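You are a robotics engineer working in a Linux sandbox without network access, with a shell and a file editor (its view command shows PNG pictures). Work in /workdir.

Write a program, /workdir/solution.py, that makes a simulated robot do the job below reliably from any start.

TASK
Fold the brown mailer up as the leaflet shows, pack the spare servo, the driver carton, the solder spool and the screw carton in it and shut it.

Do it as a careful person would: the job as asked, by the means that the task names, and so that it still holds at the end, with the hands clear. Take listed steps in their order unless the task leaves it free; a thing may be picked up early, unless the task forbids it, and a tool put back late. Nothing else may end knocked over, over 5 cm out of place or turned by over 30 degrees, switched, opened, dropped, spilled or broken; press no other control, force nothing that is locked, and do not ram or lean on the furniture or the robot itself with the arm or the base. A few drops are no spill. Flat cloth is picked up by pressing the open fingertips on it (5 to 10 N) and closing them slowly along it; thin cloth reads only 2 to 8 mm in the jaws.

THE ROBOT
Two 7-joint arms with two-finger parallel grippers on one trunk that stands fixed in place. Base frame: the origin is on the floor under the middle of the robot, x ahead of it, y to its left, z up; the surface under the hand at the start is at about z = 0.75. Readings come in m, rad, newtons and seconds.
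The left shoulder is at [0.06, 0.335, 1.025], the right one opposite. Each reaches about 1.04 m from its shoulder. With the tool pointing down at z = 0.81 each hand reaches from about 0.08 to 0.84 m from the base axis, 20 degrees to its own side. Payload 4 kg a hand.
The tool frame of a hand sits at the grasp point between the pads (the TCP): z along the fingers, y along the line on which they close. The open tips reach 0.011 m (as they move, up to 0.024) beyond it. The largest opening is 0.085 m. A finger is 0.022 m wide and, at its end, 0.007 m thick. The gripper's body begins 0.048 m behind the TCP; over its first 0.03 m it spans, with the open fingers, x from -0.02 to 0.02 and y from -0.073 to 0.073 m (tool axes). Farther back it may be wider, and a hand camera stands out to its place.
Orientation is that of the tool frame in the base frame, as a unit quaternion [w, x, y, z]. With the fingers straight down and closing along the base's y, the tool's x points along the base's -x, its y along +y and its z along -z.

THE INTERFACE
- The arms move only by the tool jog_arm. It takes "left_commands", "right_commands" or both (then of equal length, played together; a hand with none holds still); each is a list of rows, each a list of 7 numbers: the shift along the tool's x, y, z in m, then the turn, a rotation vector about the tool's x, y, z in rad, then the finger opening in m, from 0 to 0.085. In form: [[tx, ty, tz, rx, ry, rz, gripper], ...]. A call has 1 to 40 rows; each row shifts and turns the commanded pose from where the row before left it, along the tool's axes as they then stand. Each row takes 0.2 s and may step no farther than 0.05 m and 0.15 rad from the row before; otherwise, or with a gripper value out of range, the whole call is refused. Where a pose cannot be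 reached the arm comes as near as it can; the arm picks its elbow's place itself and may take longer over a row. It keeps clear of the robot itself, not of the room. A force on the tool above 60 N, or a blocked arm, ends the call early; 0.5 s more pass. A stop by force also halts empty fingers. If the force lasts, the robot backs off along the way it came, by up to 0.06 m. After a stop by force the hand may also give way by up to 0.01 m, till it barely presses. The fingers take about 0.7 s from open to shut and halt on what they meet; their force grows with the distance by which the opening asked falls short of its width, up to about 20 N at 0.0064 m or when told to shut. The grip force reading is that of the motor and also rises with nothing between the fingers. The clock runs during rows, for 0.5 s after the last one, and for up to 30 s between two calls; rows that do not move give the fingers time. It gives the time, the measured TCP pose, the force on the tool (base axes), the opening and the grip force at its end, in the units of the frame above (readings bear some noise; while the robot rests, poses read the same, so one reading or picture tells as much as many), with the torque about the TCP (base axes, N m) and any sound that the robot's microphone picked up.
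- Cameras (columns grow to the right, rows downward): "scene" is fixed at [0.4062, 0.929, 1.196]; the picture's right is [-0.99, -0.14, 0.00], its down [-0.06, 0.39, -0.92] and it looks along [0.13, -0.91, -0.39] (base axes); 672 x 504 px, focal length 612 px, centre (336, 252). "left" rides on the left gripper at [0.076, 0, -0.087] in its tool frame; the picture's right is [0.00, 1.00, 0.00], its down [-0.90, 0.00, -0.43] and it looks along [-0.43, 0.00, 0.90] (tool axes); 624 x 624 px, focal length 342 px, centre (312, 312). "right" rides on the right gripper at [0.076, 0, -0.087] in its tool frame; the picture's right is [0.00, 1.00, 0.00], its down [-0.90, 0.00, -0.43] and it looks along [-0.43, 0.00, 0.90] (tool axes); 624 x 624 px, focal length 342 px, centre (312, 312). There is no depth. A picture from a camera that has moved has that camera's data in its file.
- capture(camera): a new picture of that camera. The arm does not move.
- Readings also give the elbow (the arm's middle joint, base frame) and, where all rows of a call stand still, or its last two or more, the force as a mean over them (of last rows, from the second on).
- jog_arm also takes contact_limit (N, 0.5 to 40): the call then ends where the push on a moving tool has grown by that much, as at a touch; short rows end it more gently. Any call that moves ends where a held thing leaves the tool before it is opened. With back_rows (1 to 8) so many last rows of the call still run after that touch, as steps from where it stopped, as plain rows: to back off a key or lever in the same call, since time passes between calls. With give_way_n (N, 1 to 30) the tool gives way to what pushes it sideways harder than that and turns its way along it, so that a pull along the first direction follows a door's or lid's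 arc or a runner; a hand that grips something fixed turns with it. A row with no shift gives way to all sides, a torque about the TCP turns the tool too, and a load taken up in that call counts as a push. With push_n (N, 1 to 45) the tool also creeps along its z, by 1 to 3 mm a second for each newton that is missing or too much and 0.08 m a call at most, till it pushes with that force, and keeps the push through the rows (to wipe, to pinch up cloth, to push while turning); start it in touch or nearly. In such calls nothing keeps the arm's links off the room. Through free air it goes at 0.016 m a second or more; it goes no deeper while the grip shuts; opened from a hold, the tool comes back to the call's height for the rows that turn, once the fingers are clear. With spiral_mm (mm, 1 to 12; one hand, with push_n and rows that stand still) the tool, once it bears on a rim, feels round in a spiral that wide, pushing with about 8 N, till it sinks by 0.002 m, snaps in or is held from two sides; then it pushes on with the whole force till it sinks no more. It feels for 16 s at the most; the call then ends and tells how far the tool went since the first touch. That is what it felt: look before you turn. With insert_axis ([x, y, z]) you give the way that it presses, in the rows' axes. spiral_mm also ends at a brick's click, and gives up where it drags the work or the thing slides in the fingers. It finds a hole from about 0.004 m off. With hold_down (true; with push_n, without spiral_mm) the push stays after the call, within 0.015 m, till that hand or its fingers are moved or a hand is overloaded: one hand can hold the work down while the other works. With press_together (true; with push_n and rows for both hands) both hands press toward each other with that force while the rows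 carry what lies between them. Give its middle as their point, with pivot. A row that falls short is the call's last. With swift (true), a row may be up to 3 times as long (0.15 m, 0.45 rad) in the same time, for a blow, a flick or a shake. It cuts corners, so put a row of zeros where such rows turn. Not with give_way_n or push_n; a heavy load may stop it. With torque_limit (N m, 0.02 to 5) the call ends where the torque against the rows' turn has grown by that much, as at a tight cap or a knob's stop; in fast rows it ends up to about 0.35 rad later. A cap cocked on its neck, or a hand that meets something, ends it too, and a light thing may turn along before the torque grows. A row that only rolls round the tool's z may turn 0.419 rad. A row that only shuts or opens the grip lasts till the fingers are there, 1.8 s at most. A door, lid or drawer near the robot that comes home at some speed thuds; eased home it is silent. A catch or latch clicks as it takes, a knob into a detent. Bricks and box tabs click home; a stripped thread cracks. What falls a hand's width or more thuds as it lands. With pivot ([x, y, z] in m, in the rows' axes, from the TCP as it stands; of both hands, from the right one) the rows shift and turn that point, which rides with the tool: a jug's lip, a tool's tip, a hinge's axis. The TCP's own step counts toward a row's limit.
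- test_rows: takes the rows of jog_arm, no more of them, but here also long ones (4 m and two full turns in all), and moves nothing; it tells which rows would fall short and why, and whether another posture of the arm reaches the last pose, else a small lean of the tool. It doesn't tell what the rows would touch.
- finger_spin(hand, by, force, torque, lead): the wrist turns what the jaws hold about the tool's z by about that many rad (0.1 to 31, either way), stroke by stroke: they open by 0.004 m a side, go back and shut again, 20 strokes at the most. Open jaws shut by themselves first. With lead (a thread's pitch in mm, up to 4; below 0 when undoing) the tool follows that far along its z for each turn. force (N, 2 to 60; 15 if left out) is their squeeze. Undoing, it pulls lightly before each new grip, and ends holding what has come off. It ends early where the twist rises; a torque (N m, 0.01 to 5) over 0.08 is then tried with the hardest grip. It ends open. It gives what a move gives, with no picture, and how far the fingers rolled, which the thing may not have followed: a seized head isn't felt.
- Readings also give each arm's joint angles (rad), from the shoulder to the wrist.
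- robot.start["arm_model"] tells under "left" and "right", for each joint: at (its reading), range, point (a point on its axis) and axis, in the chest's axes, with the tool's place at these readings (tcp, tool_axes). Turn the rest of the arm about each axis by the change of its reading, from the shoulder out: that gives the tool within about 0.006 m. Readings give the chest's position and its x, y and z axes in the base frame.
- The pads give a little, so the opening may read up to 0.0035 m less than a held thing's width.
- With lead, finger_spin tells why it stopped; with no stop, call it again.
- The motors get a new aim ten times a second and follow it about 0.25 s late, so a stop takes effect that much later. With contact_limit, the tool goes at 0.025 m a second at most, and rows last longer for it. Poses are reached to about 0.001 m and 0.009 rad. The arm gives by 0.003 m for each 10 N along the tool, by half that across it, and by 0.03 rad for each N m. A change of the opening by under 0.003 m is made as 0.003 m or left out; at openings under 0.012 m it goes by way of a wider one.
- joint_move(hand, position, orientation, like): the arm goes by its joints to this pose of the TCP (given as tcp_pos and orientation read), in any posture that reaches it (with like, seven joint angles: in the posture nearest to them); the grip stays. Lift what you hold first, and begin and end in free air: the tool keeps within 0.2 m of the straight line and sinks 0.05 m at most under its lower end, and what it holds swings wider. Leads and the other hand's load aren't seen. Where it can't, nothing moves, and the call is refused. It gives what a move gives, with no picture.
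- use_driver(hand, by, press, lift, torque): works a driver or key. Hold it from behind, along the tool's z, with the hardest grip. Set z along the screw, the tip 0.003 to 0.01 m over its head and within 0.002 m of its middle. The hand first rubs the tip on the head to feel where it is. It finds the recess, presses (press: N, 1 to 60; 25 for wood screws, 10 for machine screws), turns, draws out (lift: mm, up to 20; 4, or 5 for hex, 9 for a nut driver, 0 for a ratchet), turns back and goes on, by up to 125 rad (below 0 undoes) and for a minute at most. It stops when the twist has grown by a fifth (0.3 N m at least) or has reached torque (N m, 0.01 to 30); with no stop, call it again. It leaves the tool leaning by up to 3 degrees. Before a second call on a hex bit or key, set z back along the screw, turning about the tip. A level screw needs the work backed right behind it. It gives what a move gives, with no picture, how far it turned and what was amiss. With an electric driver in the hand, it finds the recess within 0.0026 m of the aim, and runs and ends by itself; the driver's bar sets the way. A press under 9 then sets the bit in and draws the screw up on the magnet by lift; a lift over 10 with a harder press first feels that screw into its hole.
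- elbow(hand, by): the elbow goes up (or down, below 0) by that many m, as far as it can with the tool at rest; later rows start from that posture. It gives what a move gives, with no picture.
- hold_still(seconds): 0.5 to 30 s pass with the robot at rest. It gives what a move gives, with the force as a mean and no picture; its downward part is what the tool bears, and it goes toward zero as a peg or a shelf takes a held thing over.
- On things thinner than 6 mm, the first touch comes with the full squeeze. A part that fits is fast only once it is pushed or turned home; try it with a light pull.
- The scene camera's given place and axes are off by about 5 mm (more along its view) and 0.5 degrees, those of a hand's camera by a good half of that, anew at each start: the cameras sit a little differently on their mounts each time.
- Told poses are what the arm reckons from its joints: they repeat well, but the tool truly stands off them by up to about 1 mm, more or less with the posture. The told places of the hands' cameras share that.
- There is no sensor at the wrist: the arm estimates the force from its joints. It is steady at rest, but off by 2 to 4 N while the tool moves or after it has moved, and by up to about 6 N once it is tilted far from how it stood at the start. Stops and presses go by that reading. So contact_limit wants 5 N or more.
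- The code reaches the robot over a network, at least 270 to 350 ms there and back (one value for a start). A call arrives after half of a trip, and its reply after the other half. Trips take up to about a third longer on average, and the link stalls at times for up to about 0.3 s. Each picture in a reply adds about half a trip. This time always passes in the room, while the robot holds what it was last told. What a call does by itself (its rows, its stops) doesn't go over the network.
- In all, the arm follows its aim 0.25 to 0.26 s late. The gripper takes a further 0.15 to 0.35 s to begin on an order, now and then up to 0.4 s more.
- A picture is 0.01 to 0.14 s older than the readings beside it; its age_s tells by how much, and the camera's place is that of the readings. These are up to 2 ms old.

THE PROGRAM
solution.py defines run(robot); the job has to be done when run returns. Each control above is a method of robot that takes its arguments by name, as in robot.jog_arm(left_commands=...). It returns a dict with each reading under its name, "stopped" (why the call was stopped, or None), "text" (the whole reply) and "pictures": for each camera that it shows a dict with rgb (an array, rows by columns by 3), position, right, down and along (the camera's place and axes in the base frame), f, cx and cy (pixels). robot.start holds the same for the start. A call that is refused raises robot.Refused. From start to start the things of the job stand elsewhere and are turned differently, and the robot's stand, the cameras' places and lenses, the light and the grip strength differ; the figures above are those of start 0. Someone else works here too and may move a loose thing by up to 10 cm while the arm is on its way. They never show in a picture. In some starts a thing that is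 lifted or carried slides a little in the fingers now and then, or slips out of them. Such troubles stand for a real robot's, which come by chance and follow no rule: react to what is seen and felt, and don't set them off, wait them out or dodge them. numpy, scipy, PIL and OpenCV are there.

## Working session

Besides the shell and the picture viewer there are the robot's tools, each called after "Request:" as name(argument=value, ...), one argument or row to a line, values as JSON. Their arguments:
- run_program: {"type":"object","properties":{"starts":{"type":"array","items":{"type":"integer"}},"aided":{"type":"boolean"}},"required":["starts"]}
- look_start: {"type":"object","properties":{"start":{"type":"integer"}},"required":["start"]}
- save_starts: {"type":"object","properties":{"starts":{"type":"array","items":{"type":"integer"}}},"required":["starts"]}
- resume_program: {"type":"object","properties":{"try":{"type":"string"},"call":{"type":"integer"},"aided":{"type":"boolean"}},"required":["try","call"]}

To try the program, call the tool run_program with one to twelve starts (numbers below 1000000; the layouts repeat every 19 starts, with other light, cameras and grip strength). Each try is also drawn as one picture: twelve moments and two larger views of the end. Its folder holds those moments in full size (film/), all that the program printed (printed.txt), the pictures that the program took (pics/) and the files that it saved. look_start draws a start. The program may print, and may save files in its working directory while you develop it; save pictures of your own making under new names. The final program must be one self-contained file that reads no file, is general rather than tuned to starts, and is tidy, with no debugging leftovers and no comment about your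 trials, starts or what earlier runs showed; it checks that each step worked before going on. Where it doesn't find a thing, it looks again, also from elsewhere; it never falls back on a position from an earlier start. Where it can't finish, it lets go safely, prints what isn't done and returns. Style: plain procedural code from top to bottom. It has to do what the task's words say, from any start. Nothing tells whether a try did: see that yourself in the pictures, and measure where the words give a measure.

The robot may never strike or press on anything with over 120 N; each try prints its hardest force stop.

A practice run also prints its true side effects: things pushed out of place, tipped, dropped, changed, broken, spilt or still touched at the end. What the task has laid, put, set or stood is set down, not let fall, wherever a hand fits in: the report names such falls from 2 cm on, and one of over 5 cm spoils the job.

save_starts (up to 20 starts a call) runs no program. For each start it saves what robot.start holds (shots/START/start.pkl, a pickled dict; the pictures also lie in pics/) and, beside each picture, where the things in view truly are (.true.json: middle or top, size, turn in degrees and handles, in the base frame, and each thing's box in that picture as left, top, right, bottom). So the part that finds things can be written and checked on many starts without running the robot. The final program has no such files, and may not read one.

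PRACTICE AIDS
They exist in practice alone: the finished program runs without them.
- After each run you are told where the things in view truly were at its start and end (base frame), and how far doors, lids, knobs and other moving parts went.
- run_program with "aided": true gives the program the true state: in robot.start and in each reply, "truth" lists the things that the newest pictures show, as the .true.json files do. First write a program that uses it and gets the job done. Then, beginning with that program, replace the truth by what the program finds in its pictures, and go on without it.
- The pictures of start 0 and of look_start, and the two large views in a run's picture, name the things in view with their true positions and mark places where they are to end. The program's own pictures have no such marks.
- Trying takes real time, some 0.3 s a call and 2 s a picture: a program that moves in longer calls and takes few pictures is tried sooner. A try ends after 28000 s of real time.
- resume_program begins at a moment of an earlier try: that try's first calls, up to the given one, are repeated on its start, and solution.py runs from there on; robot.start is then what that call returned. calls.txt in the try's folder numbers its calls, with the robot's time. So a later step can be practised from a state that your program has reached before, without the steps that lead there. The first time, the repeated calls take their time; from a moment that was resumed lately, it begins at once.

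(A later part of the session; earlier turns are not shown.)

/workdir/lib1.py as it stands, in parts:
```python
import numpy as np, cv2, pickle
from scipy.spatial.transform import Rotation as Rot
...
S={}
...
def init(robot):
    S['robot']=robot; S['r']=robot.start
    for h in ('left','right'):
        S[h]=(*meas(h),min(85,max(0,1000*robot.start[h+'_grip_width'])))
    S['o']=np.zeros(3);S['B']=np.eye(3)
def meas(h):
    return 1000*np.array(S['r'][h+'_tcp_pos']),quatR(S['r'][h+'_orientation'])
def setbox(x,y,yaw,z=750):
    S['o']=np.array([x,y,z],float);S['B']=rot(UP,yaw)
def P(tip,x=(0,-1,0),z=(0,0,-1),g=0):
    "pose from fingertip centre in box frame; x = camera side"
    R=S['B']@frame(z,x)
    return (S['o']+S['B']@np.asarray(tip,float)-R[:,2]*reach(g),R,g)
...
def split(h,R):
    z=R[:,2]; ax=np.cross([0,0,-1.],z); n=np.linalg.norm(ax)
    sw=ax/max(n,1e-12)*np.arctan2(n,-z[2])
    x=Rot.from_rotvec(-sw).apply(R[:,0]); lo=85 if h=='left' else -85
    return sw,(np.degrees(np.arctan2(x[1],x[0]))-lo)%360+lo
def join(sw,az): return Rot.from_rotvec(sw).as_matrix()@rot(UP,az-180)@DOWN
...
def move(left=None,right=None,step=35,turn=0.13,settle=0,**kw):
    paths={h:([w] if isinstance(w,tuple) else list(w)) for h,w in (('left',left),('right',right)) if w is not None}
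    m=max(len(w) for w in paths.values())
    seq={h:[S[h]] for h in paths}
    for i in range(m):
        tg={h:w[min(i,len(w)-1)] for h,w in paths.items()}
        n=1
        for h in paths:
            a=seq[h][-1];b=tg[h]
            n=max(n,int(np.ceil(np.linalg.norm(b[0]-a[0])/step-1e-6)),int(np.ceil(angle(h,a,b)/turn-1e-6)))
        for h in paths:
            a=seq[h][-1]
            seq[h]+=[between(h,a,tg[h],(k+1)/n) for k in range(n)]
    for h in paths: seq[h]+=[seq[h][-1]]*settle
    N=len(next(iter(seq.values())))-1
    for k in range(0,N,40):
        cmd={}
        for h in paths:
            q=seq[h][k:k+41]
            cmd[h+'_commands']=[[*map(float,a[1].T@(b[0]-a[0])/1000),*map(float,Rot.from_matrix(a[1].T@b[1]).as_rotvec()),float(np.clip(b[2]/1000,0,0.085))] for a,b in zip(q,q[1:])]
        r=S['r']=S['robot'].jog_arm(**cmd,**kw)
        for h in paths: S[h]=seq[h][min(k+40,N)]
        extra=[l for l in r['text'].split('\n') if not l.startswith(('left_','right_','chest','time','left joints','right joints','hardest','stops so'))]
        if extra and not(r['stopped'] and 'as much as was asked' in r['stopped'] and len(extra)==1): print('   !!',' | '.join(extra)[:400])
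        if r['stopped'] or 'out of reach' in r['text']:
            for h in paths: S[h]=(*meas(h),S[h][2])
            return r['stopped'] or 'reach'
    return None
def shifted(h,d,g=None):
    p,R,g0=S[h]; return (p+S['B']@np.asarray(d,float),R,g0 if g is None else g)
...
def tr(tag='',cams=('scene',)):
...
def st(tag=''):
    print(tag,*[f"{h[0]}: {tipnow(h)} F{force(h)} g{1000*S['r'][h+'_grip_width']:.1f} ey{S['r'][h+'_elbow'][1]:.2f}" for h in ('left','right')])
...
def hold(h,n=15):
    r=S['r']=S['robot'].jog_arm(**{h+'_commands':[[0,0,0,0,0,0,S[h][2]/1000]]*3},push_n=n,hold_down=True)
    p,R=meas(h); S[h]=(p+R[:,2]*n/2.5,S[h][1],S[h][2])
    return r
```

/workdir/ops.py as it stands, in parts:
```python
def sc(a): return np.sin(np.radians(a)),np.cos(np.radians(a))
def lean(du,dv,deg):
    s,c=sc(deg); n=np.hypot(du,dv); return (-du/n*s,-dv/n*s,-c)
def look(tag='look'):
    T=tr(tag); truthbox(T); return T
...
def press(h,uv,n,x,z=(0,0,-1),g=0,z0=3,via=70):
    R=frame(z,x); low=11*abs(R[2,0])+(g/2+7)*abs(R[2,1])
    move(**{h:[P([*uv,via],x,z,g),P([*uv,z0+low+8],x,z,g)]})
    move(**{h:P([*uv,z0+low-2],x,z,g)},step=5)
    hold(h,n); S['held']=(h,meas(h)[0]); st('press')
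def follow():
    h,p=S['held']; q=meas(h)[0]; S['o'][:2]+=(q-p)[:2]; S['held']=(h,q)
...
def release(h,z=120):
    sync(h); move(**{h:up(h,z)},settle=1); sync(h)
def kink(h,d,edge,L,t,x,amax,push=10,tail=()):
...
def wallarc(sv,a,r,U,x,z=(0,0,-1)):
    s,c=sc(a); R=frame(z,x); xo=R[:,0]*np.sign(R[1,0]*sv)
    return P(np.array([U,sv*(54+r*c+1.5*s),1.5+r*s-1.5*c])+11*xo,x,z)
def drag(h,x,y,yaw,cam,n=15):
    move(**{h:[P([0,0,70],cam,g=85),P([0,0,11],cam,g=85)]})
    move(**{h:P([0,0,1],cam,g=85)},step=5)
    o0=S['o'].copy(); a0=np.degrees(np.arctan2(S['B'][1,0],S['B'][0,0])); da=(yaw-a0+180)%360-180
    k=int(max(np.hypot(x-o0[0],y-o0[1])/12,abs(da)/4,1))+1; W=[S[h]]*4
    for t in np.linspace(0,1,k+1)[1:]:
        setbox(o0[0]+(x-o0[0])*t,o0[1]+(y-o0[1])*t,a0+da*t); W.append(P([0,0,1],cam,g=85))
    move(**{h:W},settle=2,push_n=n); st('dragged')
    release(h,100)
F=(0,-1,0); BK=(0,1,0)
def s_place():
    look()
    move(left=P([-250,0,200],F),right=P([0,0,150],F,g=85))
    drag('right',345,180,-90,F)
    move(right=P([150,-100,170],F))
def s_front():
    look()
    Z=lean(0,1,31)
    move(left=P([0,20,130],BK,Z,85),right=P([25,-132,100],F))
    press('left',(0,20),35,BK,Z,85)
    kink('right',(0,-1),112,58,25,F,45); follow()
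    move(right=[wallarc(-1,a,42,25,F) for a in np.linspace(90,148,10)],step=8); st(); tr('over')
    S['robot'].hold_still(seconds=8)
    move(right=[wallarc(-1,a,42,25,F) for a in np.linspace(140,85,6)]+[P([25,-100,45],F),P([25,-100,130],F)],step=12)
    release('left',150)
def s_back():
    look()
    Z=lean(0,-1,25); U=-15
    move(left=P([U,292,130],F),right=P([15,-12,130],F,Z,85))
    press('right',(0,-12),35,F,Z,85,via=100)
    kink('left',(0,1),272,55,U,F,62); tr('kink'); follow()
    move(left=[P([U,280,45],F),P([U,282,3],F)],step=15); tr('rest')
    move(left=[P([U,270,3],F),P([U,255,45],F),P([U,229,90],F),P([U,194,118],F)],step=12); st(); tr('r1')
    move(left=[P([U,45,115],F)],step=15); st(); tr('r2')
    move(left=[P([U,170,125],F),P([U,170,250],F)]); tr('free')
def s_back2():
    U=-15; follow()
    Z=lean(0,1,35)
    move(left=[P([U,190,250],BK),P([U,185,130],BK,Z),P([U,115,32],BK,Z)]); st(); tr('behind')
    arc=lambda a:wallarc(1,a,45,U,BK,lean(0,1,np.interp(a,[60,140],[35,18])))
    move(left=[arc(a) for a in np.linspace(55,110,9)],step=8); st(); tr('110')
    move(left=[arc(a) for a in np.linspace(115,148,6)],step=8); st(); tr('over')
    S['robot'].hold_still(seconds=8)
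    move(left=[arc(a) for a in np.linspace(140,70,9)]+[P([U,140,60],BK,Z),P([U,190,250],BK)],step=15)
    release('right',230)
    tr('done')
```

Request:
run_program(
  starts=[16],
  aided=true,
)

```text
start 16: the program ran to its end; ended at 64 s after 43 calls; force stops 0; side effects: none; picture: runs/016_start16/film.png
truly, at the start (base frame, m): brown mailer middle [0.416, 0.099, 0.751], turned -96.0 degrees; spare servo middle [0.446, -0.197, 0.766], turned -89.0 degrees; brown mailer inside top [0.42, 0.099, 0.753], turned -96.0 degrees; driver carton middle [0.447, -0.281, 0.764], turned -89.0 degrees; solder spool middle [0.356, -0.198, 0.765], turned -89.0 degrees; screw carton middle [0.357, -0.282, 0.764], turned -89.0 degrees; brown mailer back wall middle [0.499, 0.091, 0.751], turned to -0.0 degrees (shut 90.0, open 0.0); picking board middle [0.401, -0.24, 0.753], turned -89.0 degrees; brown mailer left outer wall middle [0.427, 0.211, 0.751], turned to -0.0 degrees (shut 90.0, open 0.0); brown mailer left back ear middle [0.508, 0.194, 0.751], turned to 0.0 degrees (shut 90.0, open 0.0); brown mailer front wall middle [0.334, 0.108, 0.751], turned to 0.0 degrees (shut 90.0, open 0.0); brown mailer right back ear middle [0.487, -0.012, 0.751], turned to 0.0 degrees (shut 90.0, open 0.0); brown mailer right outer wall middle [0.405, -0.013, 0.751], turned to -0.0 degrees (shut 90.0, open 0.0); brown mailer left wall top middle [0.431, 0.243, 0.751], turned to 0.0 degrees (shut 90.0, open 0.0); brown mailer lid middle [0.58, 0.083, 0.751], turned to -0.0 degrees (shut 90.0, open 0.0); brown mailer left front ear middle [0.345, 0.21, 0.751], turned to -0.0 degrees (shut 90.0, open 0.0)
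truly, at the end (base frame, m): brown mailer middle [0.385, 0.136, 0.752], turned -97.0 degrees; spare servo middle [0.446, -0.197, 0.766], turned -89.0 degrees; brown mailer inside top [0.389, 0.136, 0.753], turned -97.0 degrees; driver carton middle [0.447, -0.281, 0.764], turned -89.0 degrees; solder spool middle [0.356, -0.198, 0.765], turned -89.0 degrees; screw carton middle [0.357, -0.282, 0.764], turned -89.0 degrees; brown mailer back wall middle [0.468, 0.126, 0.752], turned to 0.0 degrees (shut 90.0, open 0.0); brown mailer front wall middle [0.303, 0.146, 0.752], turned to 0.4 degrees (shut 90.0, open 0.0); brown mailer left outer wall middle [0.399, 0.248, 0.752], turned to 0.1 degrees (shut 90.0, open 0.0); brown mailer right outer wall middle [0.371, 0.024, 0.752], turned to 0.0 degrees (shut 90.0, open 0.0); brown mailer left back ear middle [0.479, 0.229, 0.752], turned to 0.5 degrees (shut 90.0, open 0.0); brown mailer right back ear middle [0.453, 0.023, 0.752], turned to 0.7 degrees (shut 90.0, open 0.0); brown mailer left front ear middle [0.316, 0.249, 0.752], turned to 0.4 degrees (shut 90.0, open 0.0); brown mailer right front ear middle [0.291, 0.043, 0.752], turned to 0.6 degrees (shut 90.0, open 0.0); brown mailer left wall top middle [0.402, 0.28, 0.752], turned to -0.1 degrees (shut 90.0, open 0.0); brown mailer right wall top middle [0.367, -0.008, 0.752], turned to 0.0 degrees (shut 90.0, open 0.0)
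truly, parts that move: brown mailer back wall turns from 90 (shut) to 0 (open) degrees: -0 at the start, -0 to 0.1 on the way, 0 at the end; brown mailer left outer wall turns from 90 (shut) to 0 (open) degrees: -0 at the start, -0 to 0.2 on the way, 0.1 at the end; brown mailer left back ear turns from 90 (shut) to 0 (open) degrees: 0 at the start, 0 to 0.5 on the way, 0.5 at the end; brown mailer front wall turns from 90 (shut) to 0 (open) degrees: 0 at the start, 0 to 0.4 on the way, 0.4 at the end; brown mailer right back ear turns from 90 (shut) to 0 (open) degrees: 0 at the start, 0 to 0.7 on the way, 0.7 at the end; brown mailer right outer wall turns from 90 (shut) to 0 (open) degrees: -0 at the start, -0 to 0.5 on the way, 0 at the end; brown mailer left wall top turns from 90 (shut) to 0 (open) degrees: 0 at the start, -0.1 to 0 on the way, -0.1 at the end; brown mailer lid turns from 90 (shut) to 0 (open) degrees: -0 at the start, -0 to -0 on the way, -0 at the end
  l box [0. 0. 1.] yaw -96.0 tilt 0 
dragged l: [-209.4   40.1  200.2] F[ 2.  -0.8  0.1] g0.0 ey0.41 r: [0.5 5.5 1.6] F[ 4.8  4.9 14. ] g87.9 ey-0.14
   !! stopped in row 2 (right hand): the held thing left the tool; the commanded pose is now the measured one
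== (-40, -40, 0) n15 g85 step4 push aim -96.00000000000001 box [12.   9.9  2. ] yaw -97.0 tilt 0 RBE=1 RFE=0
  l box [12.   9.9  2. ] yaw -97.0 tilt 0 RBE=1 RFE=0
dragged l: [-199.7  100.5  200.2] F[ 1.7 -1.1  0.6] g0.0 ey0.41 r: [-3.9  1.6  2.1] F[ 0.7  0.2 14.3] g87.9 ey-0.15
   !! stopped in row 2 (right hand): the held thing left the tool; the commanded pose is now the measured one
== (0, 0, 20) n15 g85 step4 push aim -77.0 box [0.2 1.  2. ] yaw -96.0 tilt 0 RBE=1 RFE=0
  l box [0.2 1.  2. ] yaw -96.0 tilt 0 RBE=1 RFE=0
dragged l: [-218.1  -48.2  200.2] F[2.8 0.2 0.4] g0.0 ey0.41 r: [-1.4  0.6  3.1] F[0.8 0.9 4.3] g85.2 ey-0.14
== (0, 0, -20) n5 g85 step4 push aim -116.00000000000001 box [-0.5 -1.3  1. ] yaw -97.0 tilt 0 RBE=0 RFE=0
  l box [-0.5 -1.3  1. ] yaw -97.0 tilt 0 RBE=0 RFE=0
dragged l: [-251.    26.5  200.1] F[ 2.1 -1.   0.6] g0.0 ey0.41 r: [-1.6 -0.2  3.4] F[-0.3 -0.5  1.6] g86.1 ey-0.17
== (30, 0, 0) n5 g85 step8 pos aim -97.0 box [-16.9  -0.4   2. ] yaw -97.0 tilt 0 RBE=0 RFE=0
  l box [-16.9  -0.4   2. ] yaw -97.0 tilt 0 RBE=0 RFE=0
dragged l: [-204.1   26.7  200.3] F[ 1.7 -1.1  0.8] g0.0 ey0.41 r: [0.6 1.5 2.4] F[ 7.3  0.4 17.6] g86.7 ey-0.13
   !! stopped in row 2 (right hand): the held thing left the tool; the commanded pose is now the measured one
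== (-30, 0, 0) n30 g85 step8 pos aim -97.0 box [12.8  0.9  1. ] yaw -97.0 tilt 0 LBE=0 RBE=1 RFE=1 ROW=0
  l box [12.8  0.9  1. ] yaw -97.0 tilt 0 LBE=0 RBE=1 RFE=1 ROW=0
dragged l: [-216.9   56.   200.1] F[ 1.7 -0.8  0.7] g0.0 ey0.41 r: [-0.5  1.8  3.3] F[1.7 3.5 4.2] g85.2 ey-0.13
== (0, -30, 0) n8 g85 step8 pos aim -97.0 box [-0.5  9.8  2. ] yaw -97.0 tilt 0 LBE=0 RBE=1 RFE=1
  l box [-0.5  9.8  2. ] yaw -97.0 tilt 0 LBE=0 RBE=1 RFE=1
dragged l: [-216.4   16.1  200.2] F[ 1.8 -1.7  0.6] g0.0 ey0.41 r: [-0.6 -1.3  2.8] F[ 1.  -1.2  4.2] g0.0 ey-0.15
== (0, 30, 0) n8 g0 step8 pos aim -97.0 box [  0.2 -14.9   2. ] yaw -97.0 tilt 0 LBE=0 RBE=1 RFE=1
```

```bash
cd /workdir
python3 - <<'EOF'
s=open('/workdir/lib1.py').read()
a=s.index("    N=len(next(iter(seq.values())))-1"); b=s.index("def shifted")
s=s[:a]+'''    N=len(next(iter(seq.values())))-1; k=0; again=0
    while k<N:
        cmd={}
        for h in paths:
            q=seq[h][k:k+41]
            cmd[h+'_commands']=[[*map(float,a[1].T@(b[0]-a[0])/1000),*map(float,Rot.from_matrix(a[1].T@b[1]).as_rotvec()),float(np.clip(b[2]/1000,0,0.085))] for a,b in zip(q,q[1:])]
        r=S['r']=S['robot'].jog_arm(**cmd,**kw)
        for h in paths: S[h]=seq[h][min(k+40,N)]
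        extra=[l for l in r['text'].split('\\n') if not l.startswith(('left_','right_','chest','time','left joints','right joints','hardest','stops so'))]
        if extra and not(r['stopped'] and 'as much as was asked' in r['stopped'] and len(extra)==1): print('   !!',' | '.join(extra)[:300])
        if r['stopped'] or 'out of reach' in r['text']:
            row=re.search(r'row (\\d+)',r['text'])
            j=min(N,k+int(row.group(1))) if row else N
            for h in paths: S[h]=(*meas(h),seq[h][j][2])
            if r['stopped'] and 'left the tool' in r['stopped']:
                return move(**{h:seq[h][max(j-1,1):] for h in paths},step=step,turn=turn*1.1,**kw)
            return r['stopped'] or 'reach'
        k+=40
    return None
'''+s[b:]
s=s.replace("import numpy as np, cv2, pickle","import numpy as np, cv2, pickle, re")
open('/workdir/lib1.py','w').write(s)
s=open('/workdir/ops.py').read()
a=s.index("def drag")
s=s[:a]+'''F=(0,-1,0); BK=(0,1,0)
def boxyaw(): return np.degrees(np.arctan2(S['B'][1,0],S['B'][0,0]))
def glide(x,y,yaw,f,step=14):
    o0=S['o'].copy(); a0=boxyaw(); da=(yaw-a0+180)%360-180
    k=int(max(np.hypot(x-o0[0],y-o0[1])/step,abs(da)/(step/3),1))+1; W=[]
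    for t in np.linspace(0,1,k+1)[1:]:
        setbox(o0[0]+(x-o0[0])*t,o0[1]+(y-o0[1])*t,a0+da*t); W.append(f())
    return W
def s_place():
    look()
    L=lambda c,z:P([-138-c,66.5+c,z],F); R=lambda c,z:P([138+c,-66.5-c,z],F)
    move(left=[L(8,60),L(8,12)],right=[R(8,60),R(8,12)])
    move(left=[L(8,0.5),L(8,0.5),L(0,0.5)],right=[R(8,0.5),R(8,0.5),R(0,0.5)],step=6); st('cage')
    W=glide(345,180,-90,lambda:(L(0,0.5),R(0,0.5)))
    move(left=[w[0] for w in W],right=[w[1] for w in W],settle=1); st('caged')
    move(left=[L(5,1),L(5,1),L(5,100)],right=[R(5,1),R(5,1),R(5,100)])
def s_front():
    look()
    Z=lean(0,1,31)
    move(left=P([0,20,130],BK,Z,85),right=P([25,-132,100],F))
    press('left',(0,20),35,BK,Z,85)
    kink('right',(0,-1),112,58,25,F,45); follow()
    move(right=[wallarc(-1,a,42,25,F) for a in np.linspace(90,148,10)],step=8); st(); tr('over')
    S['robot'].hold_still(seconds=8)
    move(right=[wallarc(-1,a,42,25,F) for a in np.linspace(140,85,6)]+[P([25,-100,45],F),P([25,-100,130],F)],step=12)
    release('left',150)
def s_flap():
    look()
    Z=lean(0,-1,25); U=0
    move(left=P([U,292,130],F),right=P([15,-12,130],F,Z,85))
    press('right',(0,-12),35,F,Z,85,via=100)
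    kink('left',(0,1),272,55,U,F,45,tail=[P([U,228,36],F),P([U,218,34],F)]); tr('kink'); follow()
    move(left=[P([U,262,38],F),P([U,266,80],F)],step=15); tr('rest')
def s_raise():
    U=0; X=(1,0,0)
    move(left=[P([U,232,80],X,g=66),P([U,232,22],X,g=66)])
    move(left=[P([U,217,22],X,g=30),P([U,217,22],X,g=0)],step=5,settle=4); st('pinch'); tr()
    def at(p):
        s,c=sc(p); r=163+np.interp(p,[0,30],[0,0])
        return P([U,54+r*c,r*s+22],X)
    for A in (np.linspace(5,45,9),np.linspace(50,80,7),np.linspace(85,106,5)):
        move(left=[at(p) for p in A],step=16); st(); tr(A[-1])
    S['robot'].hold_still(seconds=3)
    move(left=[at(p) for p in np.linspace(100,65,6)],step=20); st(); tr()
    move(left=[shifted('left',[0,5,0],50)]*4+[shifted('left',[0,10,70],50)]); tr('free')
def s_back2():
    U=0; follow()
    Z=lean(0,1,20)
    move(left=[P([U,200,270],BK),P([U,215,150],BK),P([U,205,40],BK,lean(0,1,8))]); st(); tr('behind')
    move(left=[P([U,160,45],BK,Z),P([U,120,40],BK,Z)],step=15); st(); tr('in')
    arc=lambda a:wallarc(1,a,45,U,BK,Z)
    move(left=[arc(a) for a in np.linspace(55,110,9)],step=8); st(); tr('110')
    move(left=[arc(a) for a in np.linspace(115,148,6)],step=8); st(); tr('over')
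    S['robot'].hold_still(seconds=8)
    move(left=[arc(a) for a in np.linspace(140,70,9)]+[P([U,140,60],BK,Z),P([U,160,250],BK)],step=15)
    release('right',230)
    tr('done')
'''
open('/workdir/ops.py','w').write(s)
EOF
cat > e.py <<'EOF'
def run(robot):
    init(robot)
    s_place(); s_front(); s_flap(); s_raise(); s_back2()
EOF
cat lib1.py ops.py e.py > solution.py
```

```text
(no output)
```

Request:
run_program(
  starts=[16],
  aided=true,
)

```text
start 16: the program ran to its end; ended at 131 s after 55 calls; force stops 0; side effects: none; picture: runs/017_start16/film.png
truly, at the start (base frame, m): brown mailer middle [0.416, 0.099, 0.751], turned -96.0 degrees; spare servo middle [0.446, -0.197, 0.766], turned -89.0 degrees; brown mailer inside top [0.42, 0.099, 0.753], turned -96.0 degrees; driver carton middle [0.447, -0.281, 0.764], turned -89.0 degrees; solder spool middle [0.356, -0.198, 0.765], turned -89.0 degrees; screw carton middle [0.357, -0.282, 0.764], turned -89.0 degrees; brown mailer back wall middle [0.499, 0.091, 0.751], turned to -0.0 degrees (shut 90.0, open 0.0); picking board middle [0.401, -0.24, 0.753], turned -89.0 degrees; brown mailer left outer wall middle [0.427, 0.211, 0.751], turned to -0.0 degrees (shut 90.0, open 0.0); brown mailer left back ear middle [0.508, 0.194, 0.751], turned to 0.0 degrees (shut 90.0, open 0.0); brown mailer front wall middle [0.334, 0.108, 0.751], turned to 0.0 degrees (shut 90.0, open 0.0); brown mailer right back ear middle [0.487, -0.012, 0.751], turned to 0.0 degrees (shut 90.0, open 0.0); brown mailer right outer wall middle [0.405, -0.013, 0.751], turned to -0.0 degrees (shut 90.0, open 0.0); brown mailer left wall top middle [0.431, 0.243, 0.751], turned to 0.0 degrees (shut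 90.0, open 0.0); brown mailer lid middle [0.58, 0.083, 0.751], turned to -0.0 degrees (shut 90.0, open 0.0); brown mailer left front ear middle [0.345, 0.21, 0.751], turned to -0.0 degrees (shut 90.0, open 0.0)
truly, at the end (base frame, m): brown mailer middle [0.356, 0.183, 0.751], turned -88.0 degrees; spare servo middle [0.446, -0.197, 0.766], turned -89.0 degrees; brown mailer inside top [0.36, 0.183, 0.753], turned -88.0 degrees; driver carton middle [0.447, -0.281, 0.764], turned -89.0 degrees; solder spool middle [0.356, -0.198, 0.765], turned -89.0 degrees; screw carton middle [0.357, -0.282, 0.764], turned -89.0 degrees; brown mailer tuck flap middle [0.42, 0.185, 0.897], turned to -33.8 degrees (shut 90.0, open 0.0); brown mailer lid middle [0.439, 0.186, 0.825], turned to 88.8 degrees (shut 90.0, open 0.0); brown mailer front wall middle [0.299, 0.181, 0.78], turned to 84.1 degrees (shut 90.0, open 0.0); brown mailer right lid wing middle [0.445, 0.093, 0.827], turned to -9.8 degrees (shut 90.0, open 0.0); brown mailer left lid wing middle [0.439, 0.278, 0.827], turned to -9.8 degrees (shut 90.0, open 0.0); brown mailer right front ear middle [0.301, 0.077, 0.779], turned to -5.3 degrees (shut 90.0, open 0.0); brown mailer left front ear middle [0.294, 0.284, 0.779], turned to -5.3 degrees (shut 90.0, open 0.0); brown mailer back wall middle [0.436, 0.185, 0.765], turned to 26.8 degrees (shut 90.0, open 0.0); brown mailer right outer wall middle [0.36, 0.07, 0.752], turned to 0.5 degrees (shut 90.0, open 0.0); brown mailer right back ear middle [0.438, 0.082, 0.764], turned to 0.0 degrees (shut 90.0, open 0.0)
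truly, parts that move: brown mailer back wall turns from 90 (shut) to 0 (open) degrees: -0 at the start, -0 to 103.6 on the way, 26.8 at the end; brown mailer left outer wall turns from 90 (shut) to 0 (open) degrees: -0 at the start, -0 to 0.1 on the way, 0.1 at the end; brown mailer left back ear turns from 90 (shut) to 0 (open) degrees: 0 at the start, 0 to 0.4 on the way, 0.3 at the end; brown mailer front wall turns from 90 (shut) to 0 (open) degrees: 0 at the start, 0 to 142.5 on the way, 84.1 at the end; brown mailer right back ear turns from 90 (shut) to 0 (open) degrees: 0 at the start, 0 to 0 on the way, 0 at the end; brown mailer right outer wall turns from 90 (shut) to 0 (open) degrees: -0 at the start, -0 to 0.8 on the way, 0.5 at the end; brown mailer left wall top turns from 90 (shut) to 0 (open) degrees: 0 at the start, 0 to 0 on the way, 0 at the end; brown mailer lid turns from 90 (shut) to 0 (open) degrees: -0 at the start, -0.1 to 145 on the way, 88.8 at the end
.1 -0.9  2. ] yaw -89.0 tilt 0 FW=84 LFE=-5 RFE=-5
press l: [  0.2 292.4 129.4] F[ 0.3 -1.1  0.3] g0.0 ey0.35 r: [-1.1 -9.2  7.2] F[ 6.4 -8.5 28.4] g86.1 ey-0.05
push l: [ -0.2 282.1   0.6] F[ 2.2 15.4  0.9] g0.0 ey0.35 r: [-1.7 -8.9  7.1] F[ 6.9 -9.5 33.2] g86.1 ey-0.05
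  edge -0.8761130485956983
kinked l: [  0.2 220.4  33.9] F[1.4 3.6 1.5] g0.0 ey0.36 r: [-1.9 -9.2  7.1] F[ 5.1 -8.8 32.5] g86.1 ey-0.05
kink box [-3.   2.1  1. ] yaw -88.0 tilt 0 FW=84 LFE=-5 RFE=-5 ROW=1 TF=109
rest box [-2.1  3.   1. ] yaw -88.0 tilt 0 FW=84 LFE=-5 LID=1 RFE=-5 ROW=1 TF=56
pinch l: [ -0.2 219.5  21.9] F[1.8 2.2 0.5] g3.3 ey0.29 r: [-1.4 -8.6  7. ] F[ 5.4 -8.4 33.9] g86.1 ey-0.05
 box [-2.1  3.   1. ] yaw -88.0 tilt 0 FW=84 LFE=-5 RFE=-5 ROW=1 TF=90
 l: [  0.4 169.7 137.3] F[ 3.7  1.7 -0.7] g3.3 ey0.31 r: [-1.5 -8.5  7. ] F[ 5.3 -8.2 33.9] g86.1 ey-0.05
45.0 box [-2.1  3.   1. ] yaw -88.0 tilt 0 BW=37 FW=84 LFE=-5 LID=13 RFE=-5 ROW=1 TF=40
 l: [  0.8  82.2 181.9] F[ 4.6  0.5 -0.9] g3.3 ey0.32 r: [-1.6 -8.3  7. ] F[ 5.2 -7.9 34.1] g86.1 ey-0.05
80.0 box [-3.1  3.1  1. ] yaw -88.0 tilt 0 BW=76 FW=84 LFE=-5 LID=8 RFE=-5 ROW=1 TF=6
 l: [  0.7  10.3 177.2] F[ 6.8  2.5 -4.2] g3.3 ey0.32 r: [-2.3 -7.7  7. ] F[ 4.2 -7.3 33.4] g86.1 ey-0.05
106.0 box [-3.1  4.1  1. ] yaw -88.0 tilt 0 BW=103 FW=84 LFE=-5 LID=6 RFE=-5 ROW=1 TF=-19
 l: [ -1.3 123.8 170.3] F[ 1.2 -0.2  2.4] g3.3 ey0.32 r: [-2.3 -7.4  7. ] F[ 4.4 -7.  33.3] g86.1 ey-0.05
 box [-4.1  4.1  1. ] yaw -88.0 tilt 0 BW=64 FW=84 LFE=-5 LID=4 RFE=-5 ROW=1 TF=22
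free box [-4.1  4.1  1. ] yaw -88.0 tilt 0 BW=54 FW=84 LFE=-5 RFE=-5 ROW=1 TF=12
 l: [ -0.6 205.6  39.6] F[-0.2  0.7  2.5] g0.0 ey0.25 r: [-1.1 -9.1  7.4] F[ 4.6 -7.1 33.5] g86.4 ey-0.05
behind box [-3.   2.1  1. ] yaw -88.0 tilt 0 BW=37 FW=84 LFE=-5 LID=1 RFE=-5 ROW=1 TF=62
 l: [  0.5 123.   40.7] F[2.6 2.8 4.4] g0.0 ey0.26 r: [-1.1 -9.1  7.4] F[ 4.7 -7.  33.3] g86.4 ey-0.05
in box [-3.   2.1  1. ] yaw -88.0 tilt 0 BW=2 FW=84 LFE=-5 LID=94 RFE=-5 ROW=1 TF=-15
 l: [ 0.1 56.6 45.4] F[ 1.9  6.  11.2] g0.0 ey0.26 r: [-1.1 -9.1  7.5] F[ 4.7 -7.1 32.8] g86.4 ey-0.05
110 box [-3.   2.1  1. ] yaw -88.0 tilt 0 BW=35 FW=84 LFE=-5 LLW=-2 LID=136 RFE=-5 RLW=-2 ROW=1 TF=-47
 l: [ 0.3 45.9 42.7] F[-1.6 15.3 42.4] g0.0 ey0.26 r: [-1.1 -9.2  7.4] F[ 4.3 -8.7 33.1] g86.4 ey-0.05
over box [-3.   2.1  1. ] yaw -88.0 tilt 0 BW=46 FW=84 LFE=-5 LLW=-10 LID=141 RFE=-5 RLW=-10 ROW=1 TF=-81
done box [-0.9  6.   1. ] yaw -88.0 tilt 0 BW=27 FW=84 LFE=-5 LLW=-10 LID=89 RFE=-5 RLW=-10 ROW=0 TF=-34
```

```bash
cd /workdir && head -14 runs/017_start16/printed.txt | cut -c1-200; cat runs/017_start16/calls.txt | tr '\n' ';'
python3 - <<'EOF'
s=open('/workdir/ops.py').read()
a=s.index("def s_raise")
s=s[:a]+'''def s_raise():
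    U=25; X=(1,0,0); Z=lean(1,0,30)
    release('right',110)
    move(left=[P([U,232,80],X,g=66)],right=P([168,0,110],(-1,0,0),Z,70)); look()
    press('right',(168,0),30,(-1,0,0),Z,70)
    move(left=[P([U,232,22],X,g=66)])
    move(left=[P([U,217,22],X,g=30),P([U,217,22],X,g=0)],step=5,settle=4); st('pinch'); tr()
    def at(p):
        s,c=sc(p); r=163; l=np.interp(p,[100,145],[0,15]); ls,lc=sc(l)
        return P([U,54+r*c-22*ls,r*s+22*lc],X,lean(0,-1,l))
    for A in (np.linspace(5,45,9),np.linspace(50,100,9),np.linspace(105,130,5),np.linspace(135,148,3)):
        move(left=[at(p) for p in A],step=18); st(); tr(A[-1])
    S['robot'].hold_still(seconds=8)
    move(left=[at(p) for p in np.linspace(143,86,10)],step=20); st(); tr()
    move(left=[shifted('left',[0,0,0],50)]*4+[shifted('left',[0,0,70],50)]); tr('free')
    release('right',150); tr('done')
'''
open('/workdir/ops.py','w').write(s)
EOF
cat > e.py <<'EOF'
def run(robot):
    init(robot)
    s_place(); s_front(); s_flap(); s_raise()
EOF
cat lib1.py ops.py e.py > solution.py
```

```text
look box [416.  99. 751.] yaw -96.0 tilt 0 
cage l: [-138.2   67.1    0.5] F[-0.3  0.9 -0.2] g0.0 ey0.37 r: [139.  -66.7  -0. ] F[ 1.8  0.7 -1.9] g0.0 ey-0.26
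caged l: [-138.2   67.4    0.9] F[1.  0.9 0.8] g0.0 ey0.41 r: [138.6 -66.9   0.4] F[ 0.9  1.  -1.9] g0.0 ey-0.19
look box [-0.  4.  2.] yaw -89.0 tilt 0 
press l: [ 0.  20.7  8. ] F[-1.6  6.2 36. ] g85.5 ey0.23 r: [  25.7 -132.2   99.7] F[ 0.7  1.4 -2.5] g0.0 ey-0.13
push l: [ 0.1 20.5  8. ] F[-0.3  6.7 37.9] g85.5 ey0.23 r: [  25.7 -122.9   -1.4] F[  1.7 -13.2   0.3] g0.0 ey-0.10
  edge -0.05173704371887311
kinked l: [ 0.1 20.6  8. ] F[-0.3  6.8 37.8] g85.5 ey0.23 r: [  26.  -108.8   37.2] F[  5.8 -13.    5.4] g0.0 ey-0.11
 l: [ 0.  20.7  8. ] F[-0.4  6.7 37.7] g85.5 ey0.23 r: [ 25.5 -34.9  28.6] F[ 4.5 -9.4  7.2] g0.0 ey-0.13
over box [-0.1  0.1  1. ] yaw -89.0 tilt 0 FW=141 LFE=-12 RFE=-12
look box [-0.1 -0.9  2. ] yaw -89.0 tilt 0 FW=84 LFE=-5 RFE=-5
press l: [  0.2 292.4 129.4] F[ 0.3 -1.1  0.3] g0.0 ey0.35 r: [-1.1 -9.2  7.2] F[ 6.4 -8.5 28.4] g86.1 ey-0.05
push l: [ -0.2 282.1   0.6] F[ 2.2 15.4  0.9] g0.0 ey0.35 r: [-1.7 -8.9  7.1] F[ 6.9 -9.5 33.2] g86.1 ey-0.05
  edge -0.8761130485956983
1 0.2 s capture;2 4.0 s jog_arm;3 5.8 s jog_arm;4 8.5 s jog_arm;5 10.3 s jog_arm;6 10.6 s capture;7 17.4 s jog_arm;8 19.1 s jog_arm;9 20.3 s jog_arm;10 21.7 s jog_arm;11 23.3 s jog_arm;12 25.9 s jog_arm;13 28.9 s jog_arm;14 32.6 s jog_arm;15 32.9 s capture;16 41.9 s hold_still;17 46.2 s jog_arm;18 48.2 s jog_arm;19 48.5 s capture;20 55.9 s jog_arm;21 57.5 s jog_arm;22 58.7 s jog_arm;23 60.2 s jog_arm;24 62.5 s jog_arm;25 65.2 s jog_arm;26 69.6 s jog_arm;27 69.9 s capture;28 72.2 s jog_arm;29 72.5 s capture;30 76.5 s jog_arm;31 80.0 s jog_arm;32 80.4 s capture;33 83.2 s jog_arm;34 83.5 s capture;35 85.9 s jog_arm;36 86.3 s capture;37 88.4 s jog_arm;38 88.7 s capture;39 92.7 s hold_still;40 94.8 s jog_arm;41 95.1 s capture;42 97.5 s jog_arm;43 97.9 s capture;44 103.2 s jog_arm;45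 103.5 s capture;46 105.7 s jog_arm;47 106.1 s capture;48 109.5 s jog_arm;49 109.8 s capture;50 112.0 s jog_arm;51 112.4 s capture;52 121.4 s hold_still;53 127.6 s jog_arm;54 130.1 s jog_arm;55 130.4 s capture;
```

Request:
run_program(
  starts=[16],
  aided=true,
)

```text
start 16: the program ran to its end; ended at 121 s after 54 calls; force stops 0; side effects: none; picture: runs/018_start16/film.png
truly, at the start (base frame, m): brown mailer middle [0.416, 0.099, 0.751], turned -96.0 degrees; spare servo middle [0.446, -0.197, 0.766], turned -89.0 degrees; brown mailer inside top [0.42, 0.099, 0.753], turned -96.0 degrees; driver carton middle [0.447, -0.281, 0.764], turned -89.0 degrees; solder spool middle [0.356, -0.198, 0.765], turned -89.0 degrees; screw carton middle [0.357, -0.282, 0.764], turned -89.0 degrees; brown mailer back wall middle [0.499, 0.091, 0.751], turned to -0.0 degrees (shut 90.0, open 0.0); picking board middle [0.401, -0.24, 0.753], turned -89.0 degrees; brown mailer left outer wall middle [0.427, 0.211, 0.751], turned to -0.0 degrees (shut 90.0, open 0.0); brown mailer left back ear middle [0.508, 0.194, 0.751], turned to 0.0 degrees (shut 90.0, open 0.0); brown mailer front wall middle [0.334, 0.108, 0.751], turned to 0.0 degrees (shut 90.0, open 0.0); brown mailer right back ear middle [0.487, -0.012, 0.751], turned to 0.0 degrees (shut 90.0, open 0.0); brown mailer right outer wall middle [0.405, -0.013, 0.751], turned to -0.0 degrees (shut 90.0, open 0.0); brown mailer left wall top middle [0.431, 0.243, 0.751], turned to 0.0 degrees (shut 90.0, open 0.0); brown mailer lid middle [0.58, 0.083, 0.751], turned to -0.0 degrees (shut 90.0, open 0.0); brown mailer left front ear middle [0.345, 0.21, 0.751], turned to -0.0 degrees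 (shut 90.0, open 0.0)
truly, at the end (base frame, m): brown mailer middle [0.348, 0.186, 0.752], turned -88.0 degrees; spare servo middle [0.446, -0.197, 0.766], turned -89.0 degrees; brown mailer inside top [0.352, 0.186, 0.753], turned -88.0 degrees; driver carton middle [0.447, -0.281, 0.764], turned -89.0 degrees; solder spool middle [0.356, -0.198, 0.765], turned -89.0 degrees; screw carton middle [0.357, -0.282, 0.764], turned -89.0 degrees; brown mailer tuck flap middle [0.426, 0.189, 0.938], turned to 3.6 degrees (shut 90.0, open 0.0); brown mailer right lid wing middle [0.422, 0.096, 0.861], turned to 0.1 degrees (shut 90.0, open 0.0); brown mailer right inner wall middle [0.356, 0.009, 0.751], turned to 0.7 degrees (shut 90.0, open 0.0); brown mailer right back ear middle [0.411, 0.085, 0.779], turned to -1.1 degrees (shut 90.0, open 0.0); brown mailer right front ear middle [0.294, 0.08, 0.779], turned to -4.9 degrees (shut 90.0, open 0.0); brown mailer right wall top middle [0.354, 0.041, 0.752], turned to -0.7 degrees (shut 90.0, open 0.0); brown mailer lid middle [0.418, 0.189, 0.861], turned to 1.4 degrees (shut 90.0, open 0.0); brown mailer right outer wall middle [0.353, 0.073, 0.752], turned to -0.0 degrees (shut 90.0, open 0.0); brown mailer left lid wing middle [0.414, 0.282, 0.861], turned to 0.1 degrees (shut 90.0, open 0.0); brown mailer back wall middle [0.406, 0.188, 0.78], turned to 81.1 degrees (shut 90.0, open 0.0)
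truly, parts that move: brown mailer back wall turns from 90 (shut) to 0 (open) degrees: -0 at the start, -0 to 94.9 on the way, 81.1 at the end; brown mailer left outer wall turns from 90 (shut) to 0 (open) degrees: -0 at the start, -0 to 0.2 on the way, 0.1 at the end; brown mailer left back ear turns from 90 (shut) to 0 (open) degrees: 0 at the start, 0 to 0.4 on the way, 0.4 at the end; brown mailer front wall turns from 90 (shut) to 0 (open) degrees: 0 at the start, 0 to 142.3 on the way, 84.1 at the end; brown mailer right back ear turns from 90 (shut) to 0 (open) degrees: 0 at the start, -7 to 0.1 on the way, -1.1 at the end; brown mailer right outer wall turns from 90 (shut) to 0 (open) degrees: -0 at the start, -1.8 to 0.7 on the way, -0 at the end; brown mailer left wall top turns from 90 (shut) to 0 (open) degrees: 0 at the start, 0 to 0 on the way, 0 at the end; brown mailer lid turns from 90 (shut) to 0 (open) degrees: -0 at the start, -0.1 to 14.4 on the way, 1.4 at the end
edge 0.04963805735276594
kinked l: [ 0.2 20.7  7.9] F[ 0.4  6.9 37.5] g85.5 ey0.23 r: [  25.9 -108.9   37. ] F[  5.1 -14.1   3.8] g0.0 ey-0.11
 l: [ 0.3 20.8  7.8] F[ 0.3  6.7 37.6] g85.5 ey0.23 r: [ 25.9 -34.8  28.6] F[ 4.5 -8.6  7.9] g0.0 ey-0.13
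over box [0.  0.1 1. ] yaw -89.0 tilt 0 FW=141 LFE=-12 RFE=-12
look box [-0.  -0.9  2. ] yaw -89.0 tilt 0 FW=84 LFE=-5 RFE=-5
press l: [  0.4 291.7 128.4] F[ 1.6 -1.6  0.7] g0.0 ey0.35 r: [-1.  -9.5  7.1] F[ 6.8 -9.2 29.3] g86.1 ey-0.05
push l: [  0.1 281.6   0.5] F[ 1.2 15.  -0.4] g0.0 ey0.35 r: [-1.5 -9.   7. ] F[  8.1 -10.4  32.9] g86.1 ey-0.05
  edge -1.4321694947013839
kinked l: [  0.2 219.4  33.4] F[2.  4.4 0.2] g0.0 ey0.36 r: [-1.7 -9.3  7. ] F[  7.6 -10.1  32.7] g86.1 ey-0.05
kink box [-2.  2.  1.] yaw -88.0 tilt 0 FW=84 LFE=-5 LID=2 RFE=-5 TF=110
rest box [-1.3  1.8  1. ] yaw -88.0 tilt 0 FW=84 LFE=-5 LID=1 RFE=-5 TF=56
look box [-1.3  1.8  2. ] yaw -88.0 tilt 0 LID=1 RFE=-5 TF=56
press l: [ 29.7 229.6  77.5] F[ 0.9 -0.9  0. ] g66.9 ey0.29 r: [166.3   0.7   7.6] F[11.9 -3.1 25.2] g74.4 ey-0.31
pinch l: [ 25.  217.   20.3] F[1.2 1.2 1.4] g3.3 ey0.28 r: [165.2   0.5   7.7] F[11.6 -2.7 26. ] g74.4 ey-0.30
 box [-3.   0.1  2. ] yaw -88.0 tilt 0 RFE=-5 RIW=0 RWT=-0 TF=90
 l: [ 24.9 169.7 136. ] F[-0.6  0.8  0.7] g3.3 ey0.30 r: [164.8   0.3   7.8] F[11.7 -2.7 26.3] g74.4 ey-0.30
45.0 box [-3.   0.1  4. ] yaw -88.0 tilt 0 BW=37 LID=12 RFE=-5 RIW=1 ROW=-1 RWT=1 TF=42
 l: [ 24.6  26.1 181.5] F[-0.6  1.6 -0.8] g3.3 ey0.32 r: [164.7   0.3   7.8] F[11.6 -2.7 26.2] g74.4 ey-0.30
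100.0 box [-3.   0.1  3. ] yaw -88.0 tilt 0 BW=95 LID=7 RFE=-5 RIW=1 TF=-12
 l: [ 24.7 -53.4 146.3] F[-1.2  1.3 -0.5] g3.3 ey0.32 r: [164.6   0.3   7.7] F[11.2 -3.1 28.1] g74.7 ey-0.30
130.0 box [-3.  -0.9  3. ] yaw -88.0 tilt 1 FW=84 LID=6 RFE=-5 RIW=1 TF=-32
 l: [ 24.3 -88.5 107.8] F[-1.8  4.1  1.2] g3.3 ey0.31 r: [164.    0.2   7.5] F[10.4 -3.4 27.7] g74.7 ey-0.30
148.0 box [-3.1 -1.9  2. ] yaw -88.0 tilt 0 FW=84 LID=14 RBE=-4 RFE=-5 RIW=1 ROW=0 RWT=-1 TF=-47
 l: [ 24.2  65.9 183.6] F[-1.5 -1.7  0.9] g2.7 ey0.31 r: [163.8   0.3   7.6] F[ 9.9 -3.4 27.3] g74.7 ey-0.30
 box [-4.1 -1.9  2. ] yaw -88.0 tilt 1 BW=84 LID=2 RBE=-1 RFE=-5 RIW=1 ROW=1 RWT=-1 TF=4
free box [-4.1 -1.9  1. ] yaw -88.0 tilt 0 BW=81 FW=84 LID=1 RBE=-1 RFE=-5 RIW=1 RWT=-1 TF=4
   !! stopped in row 2 (right hand): the held thing left the tool; the commanded pose is now the measured one
done box [-4.1 -1.9  2. ] yaw -88.0 tilt 0 BW=81 LID=1 RBE=-1 RFE=-5 RIW=1 RWT=-1 TF=4
```

```bash
cd /workdir
cat >> ops.py <<'EOF'
def hands(sg): return ('left','right') if sg<0 else ('right','left')
def s_hold(sg,n=25):
    h,o=hands(sg); look()
    X=(sg,0,0); Z=lean(-sg,0,30); U=-sg*22
    move(**{o:[P([U-sg*40,-57,130],X,Z,30),P([U-sg*36,-57,72],X,Z,30),P([U-sg*2,-55,14],X,Z,30)],h:P([sg*150,-90,130],(-sg,0,0),lean(sg,0,30))})
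    move(**{o:P([U,-54,11],X,Z,0)},settle=4); st('pinched')
    move(**{o:P([U,-54,7],X,Z,0)},step=4); hold(o,n); st('held'); look()
def s_ears(sg):
    h,o=hands(sg); Z=lean(sg,0,55); X=(-sg,0,0)
    E=lambda w,v,z=16,g=0:P([sg*w,v,z],X,Z,g)
    move(**{h:[E(150,-85,60),E(104,-80)]})
    move(**{h:[E(104,-30)]},step=10); st('front ear'); tr()
    move(**{h:[E(110,-50),E(150,-50),E(150,84),E(104,84)]},step=25)
    move(**{h:[E(104,32)]},step=10); st('back ear'); tr()
    move(**{h:[E(110,50),E(150,50),E(150,0,g=85)]},step=25,settle=2); tr('kinked')
    move(**{h:[E(110,1,g=85),E(90,1,g=55),E(70,1,g=50)]},step=8); st(); tr('70')
    move(**{h:[E(58,1,g=50)]},step=6); st(); tr('58')
    move(**{h:[E(52,1,g=50)]},step=6); st(); tr('52')
    S['robot'].hold_still(seconds=5)
    move(**{h:[E(120,1,g=50),E(170,0,80)]},step=15); tr('ears')
EOF
cat > e.py <<'EOF'
def run(robot):
    init(robot)
    s_hold(-1); s_ears(-1)
    for c in ('left','right'): robot.capture(camera=c)
EOF
cat lib1.py ops.py e.py > solution.py; tail -3 runs/018_start16/calls.txt
```

```text
52 118.6 s jog_arm
53 120.6 s jog_arm
54 121.0 s capture
```

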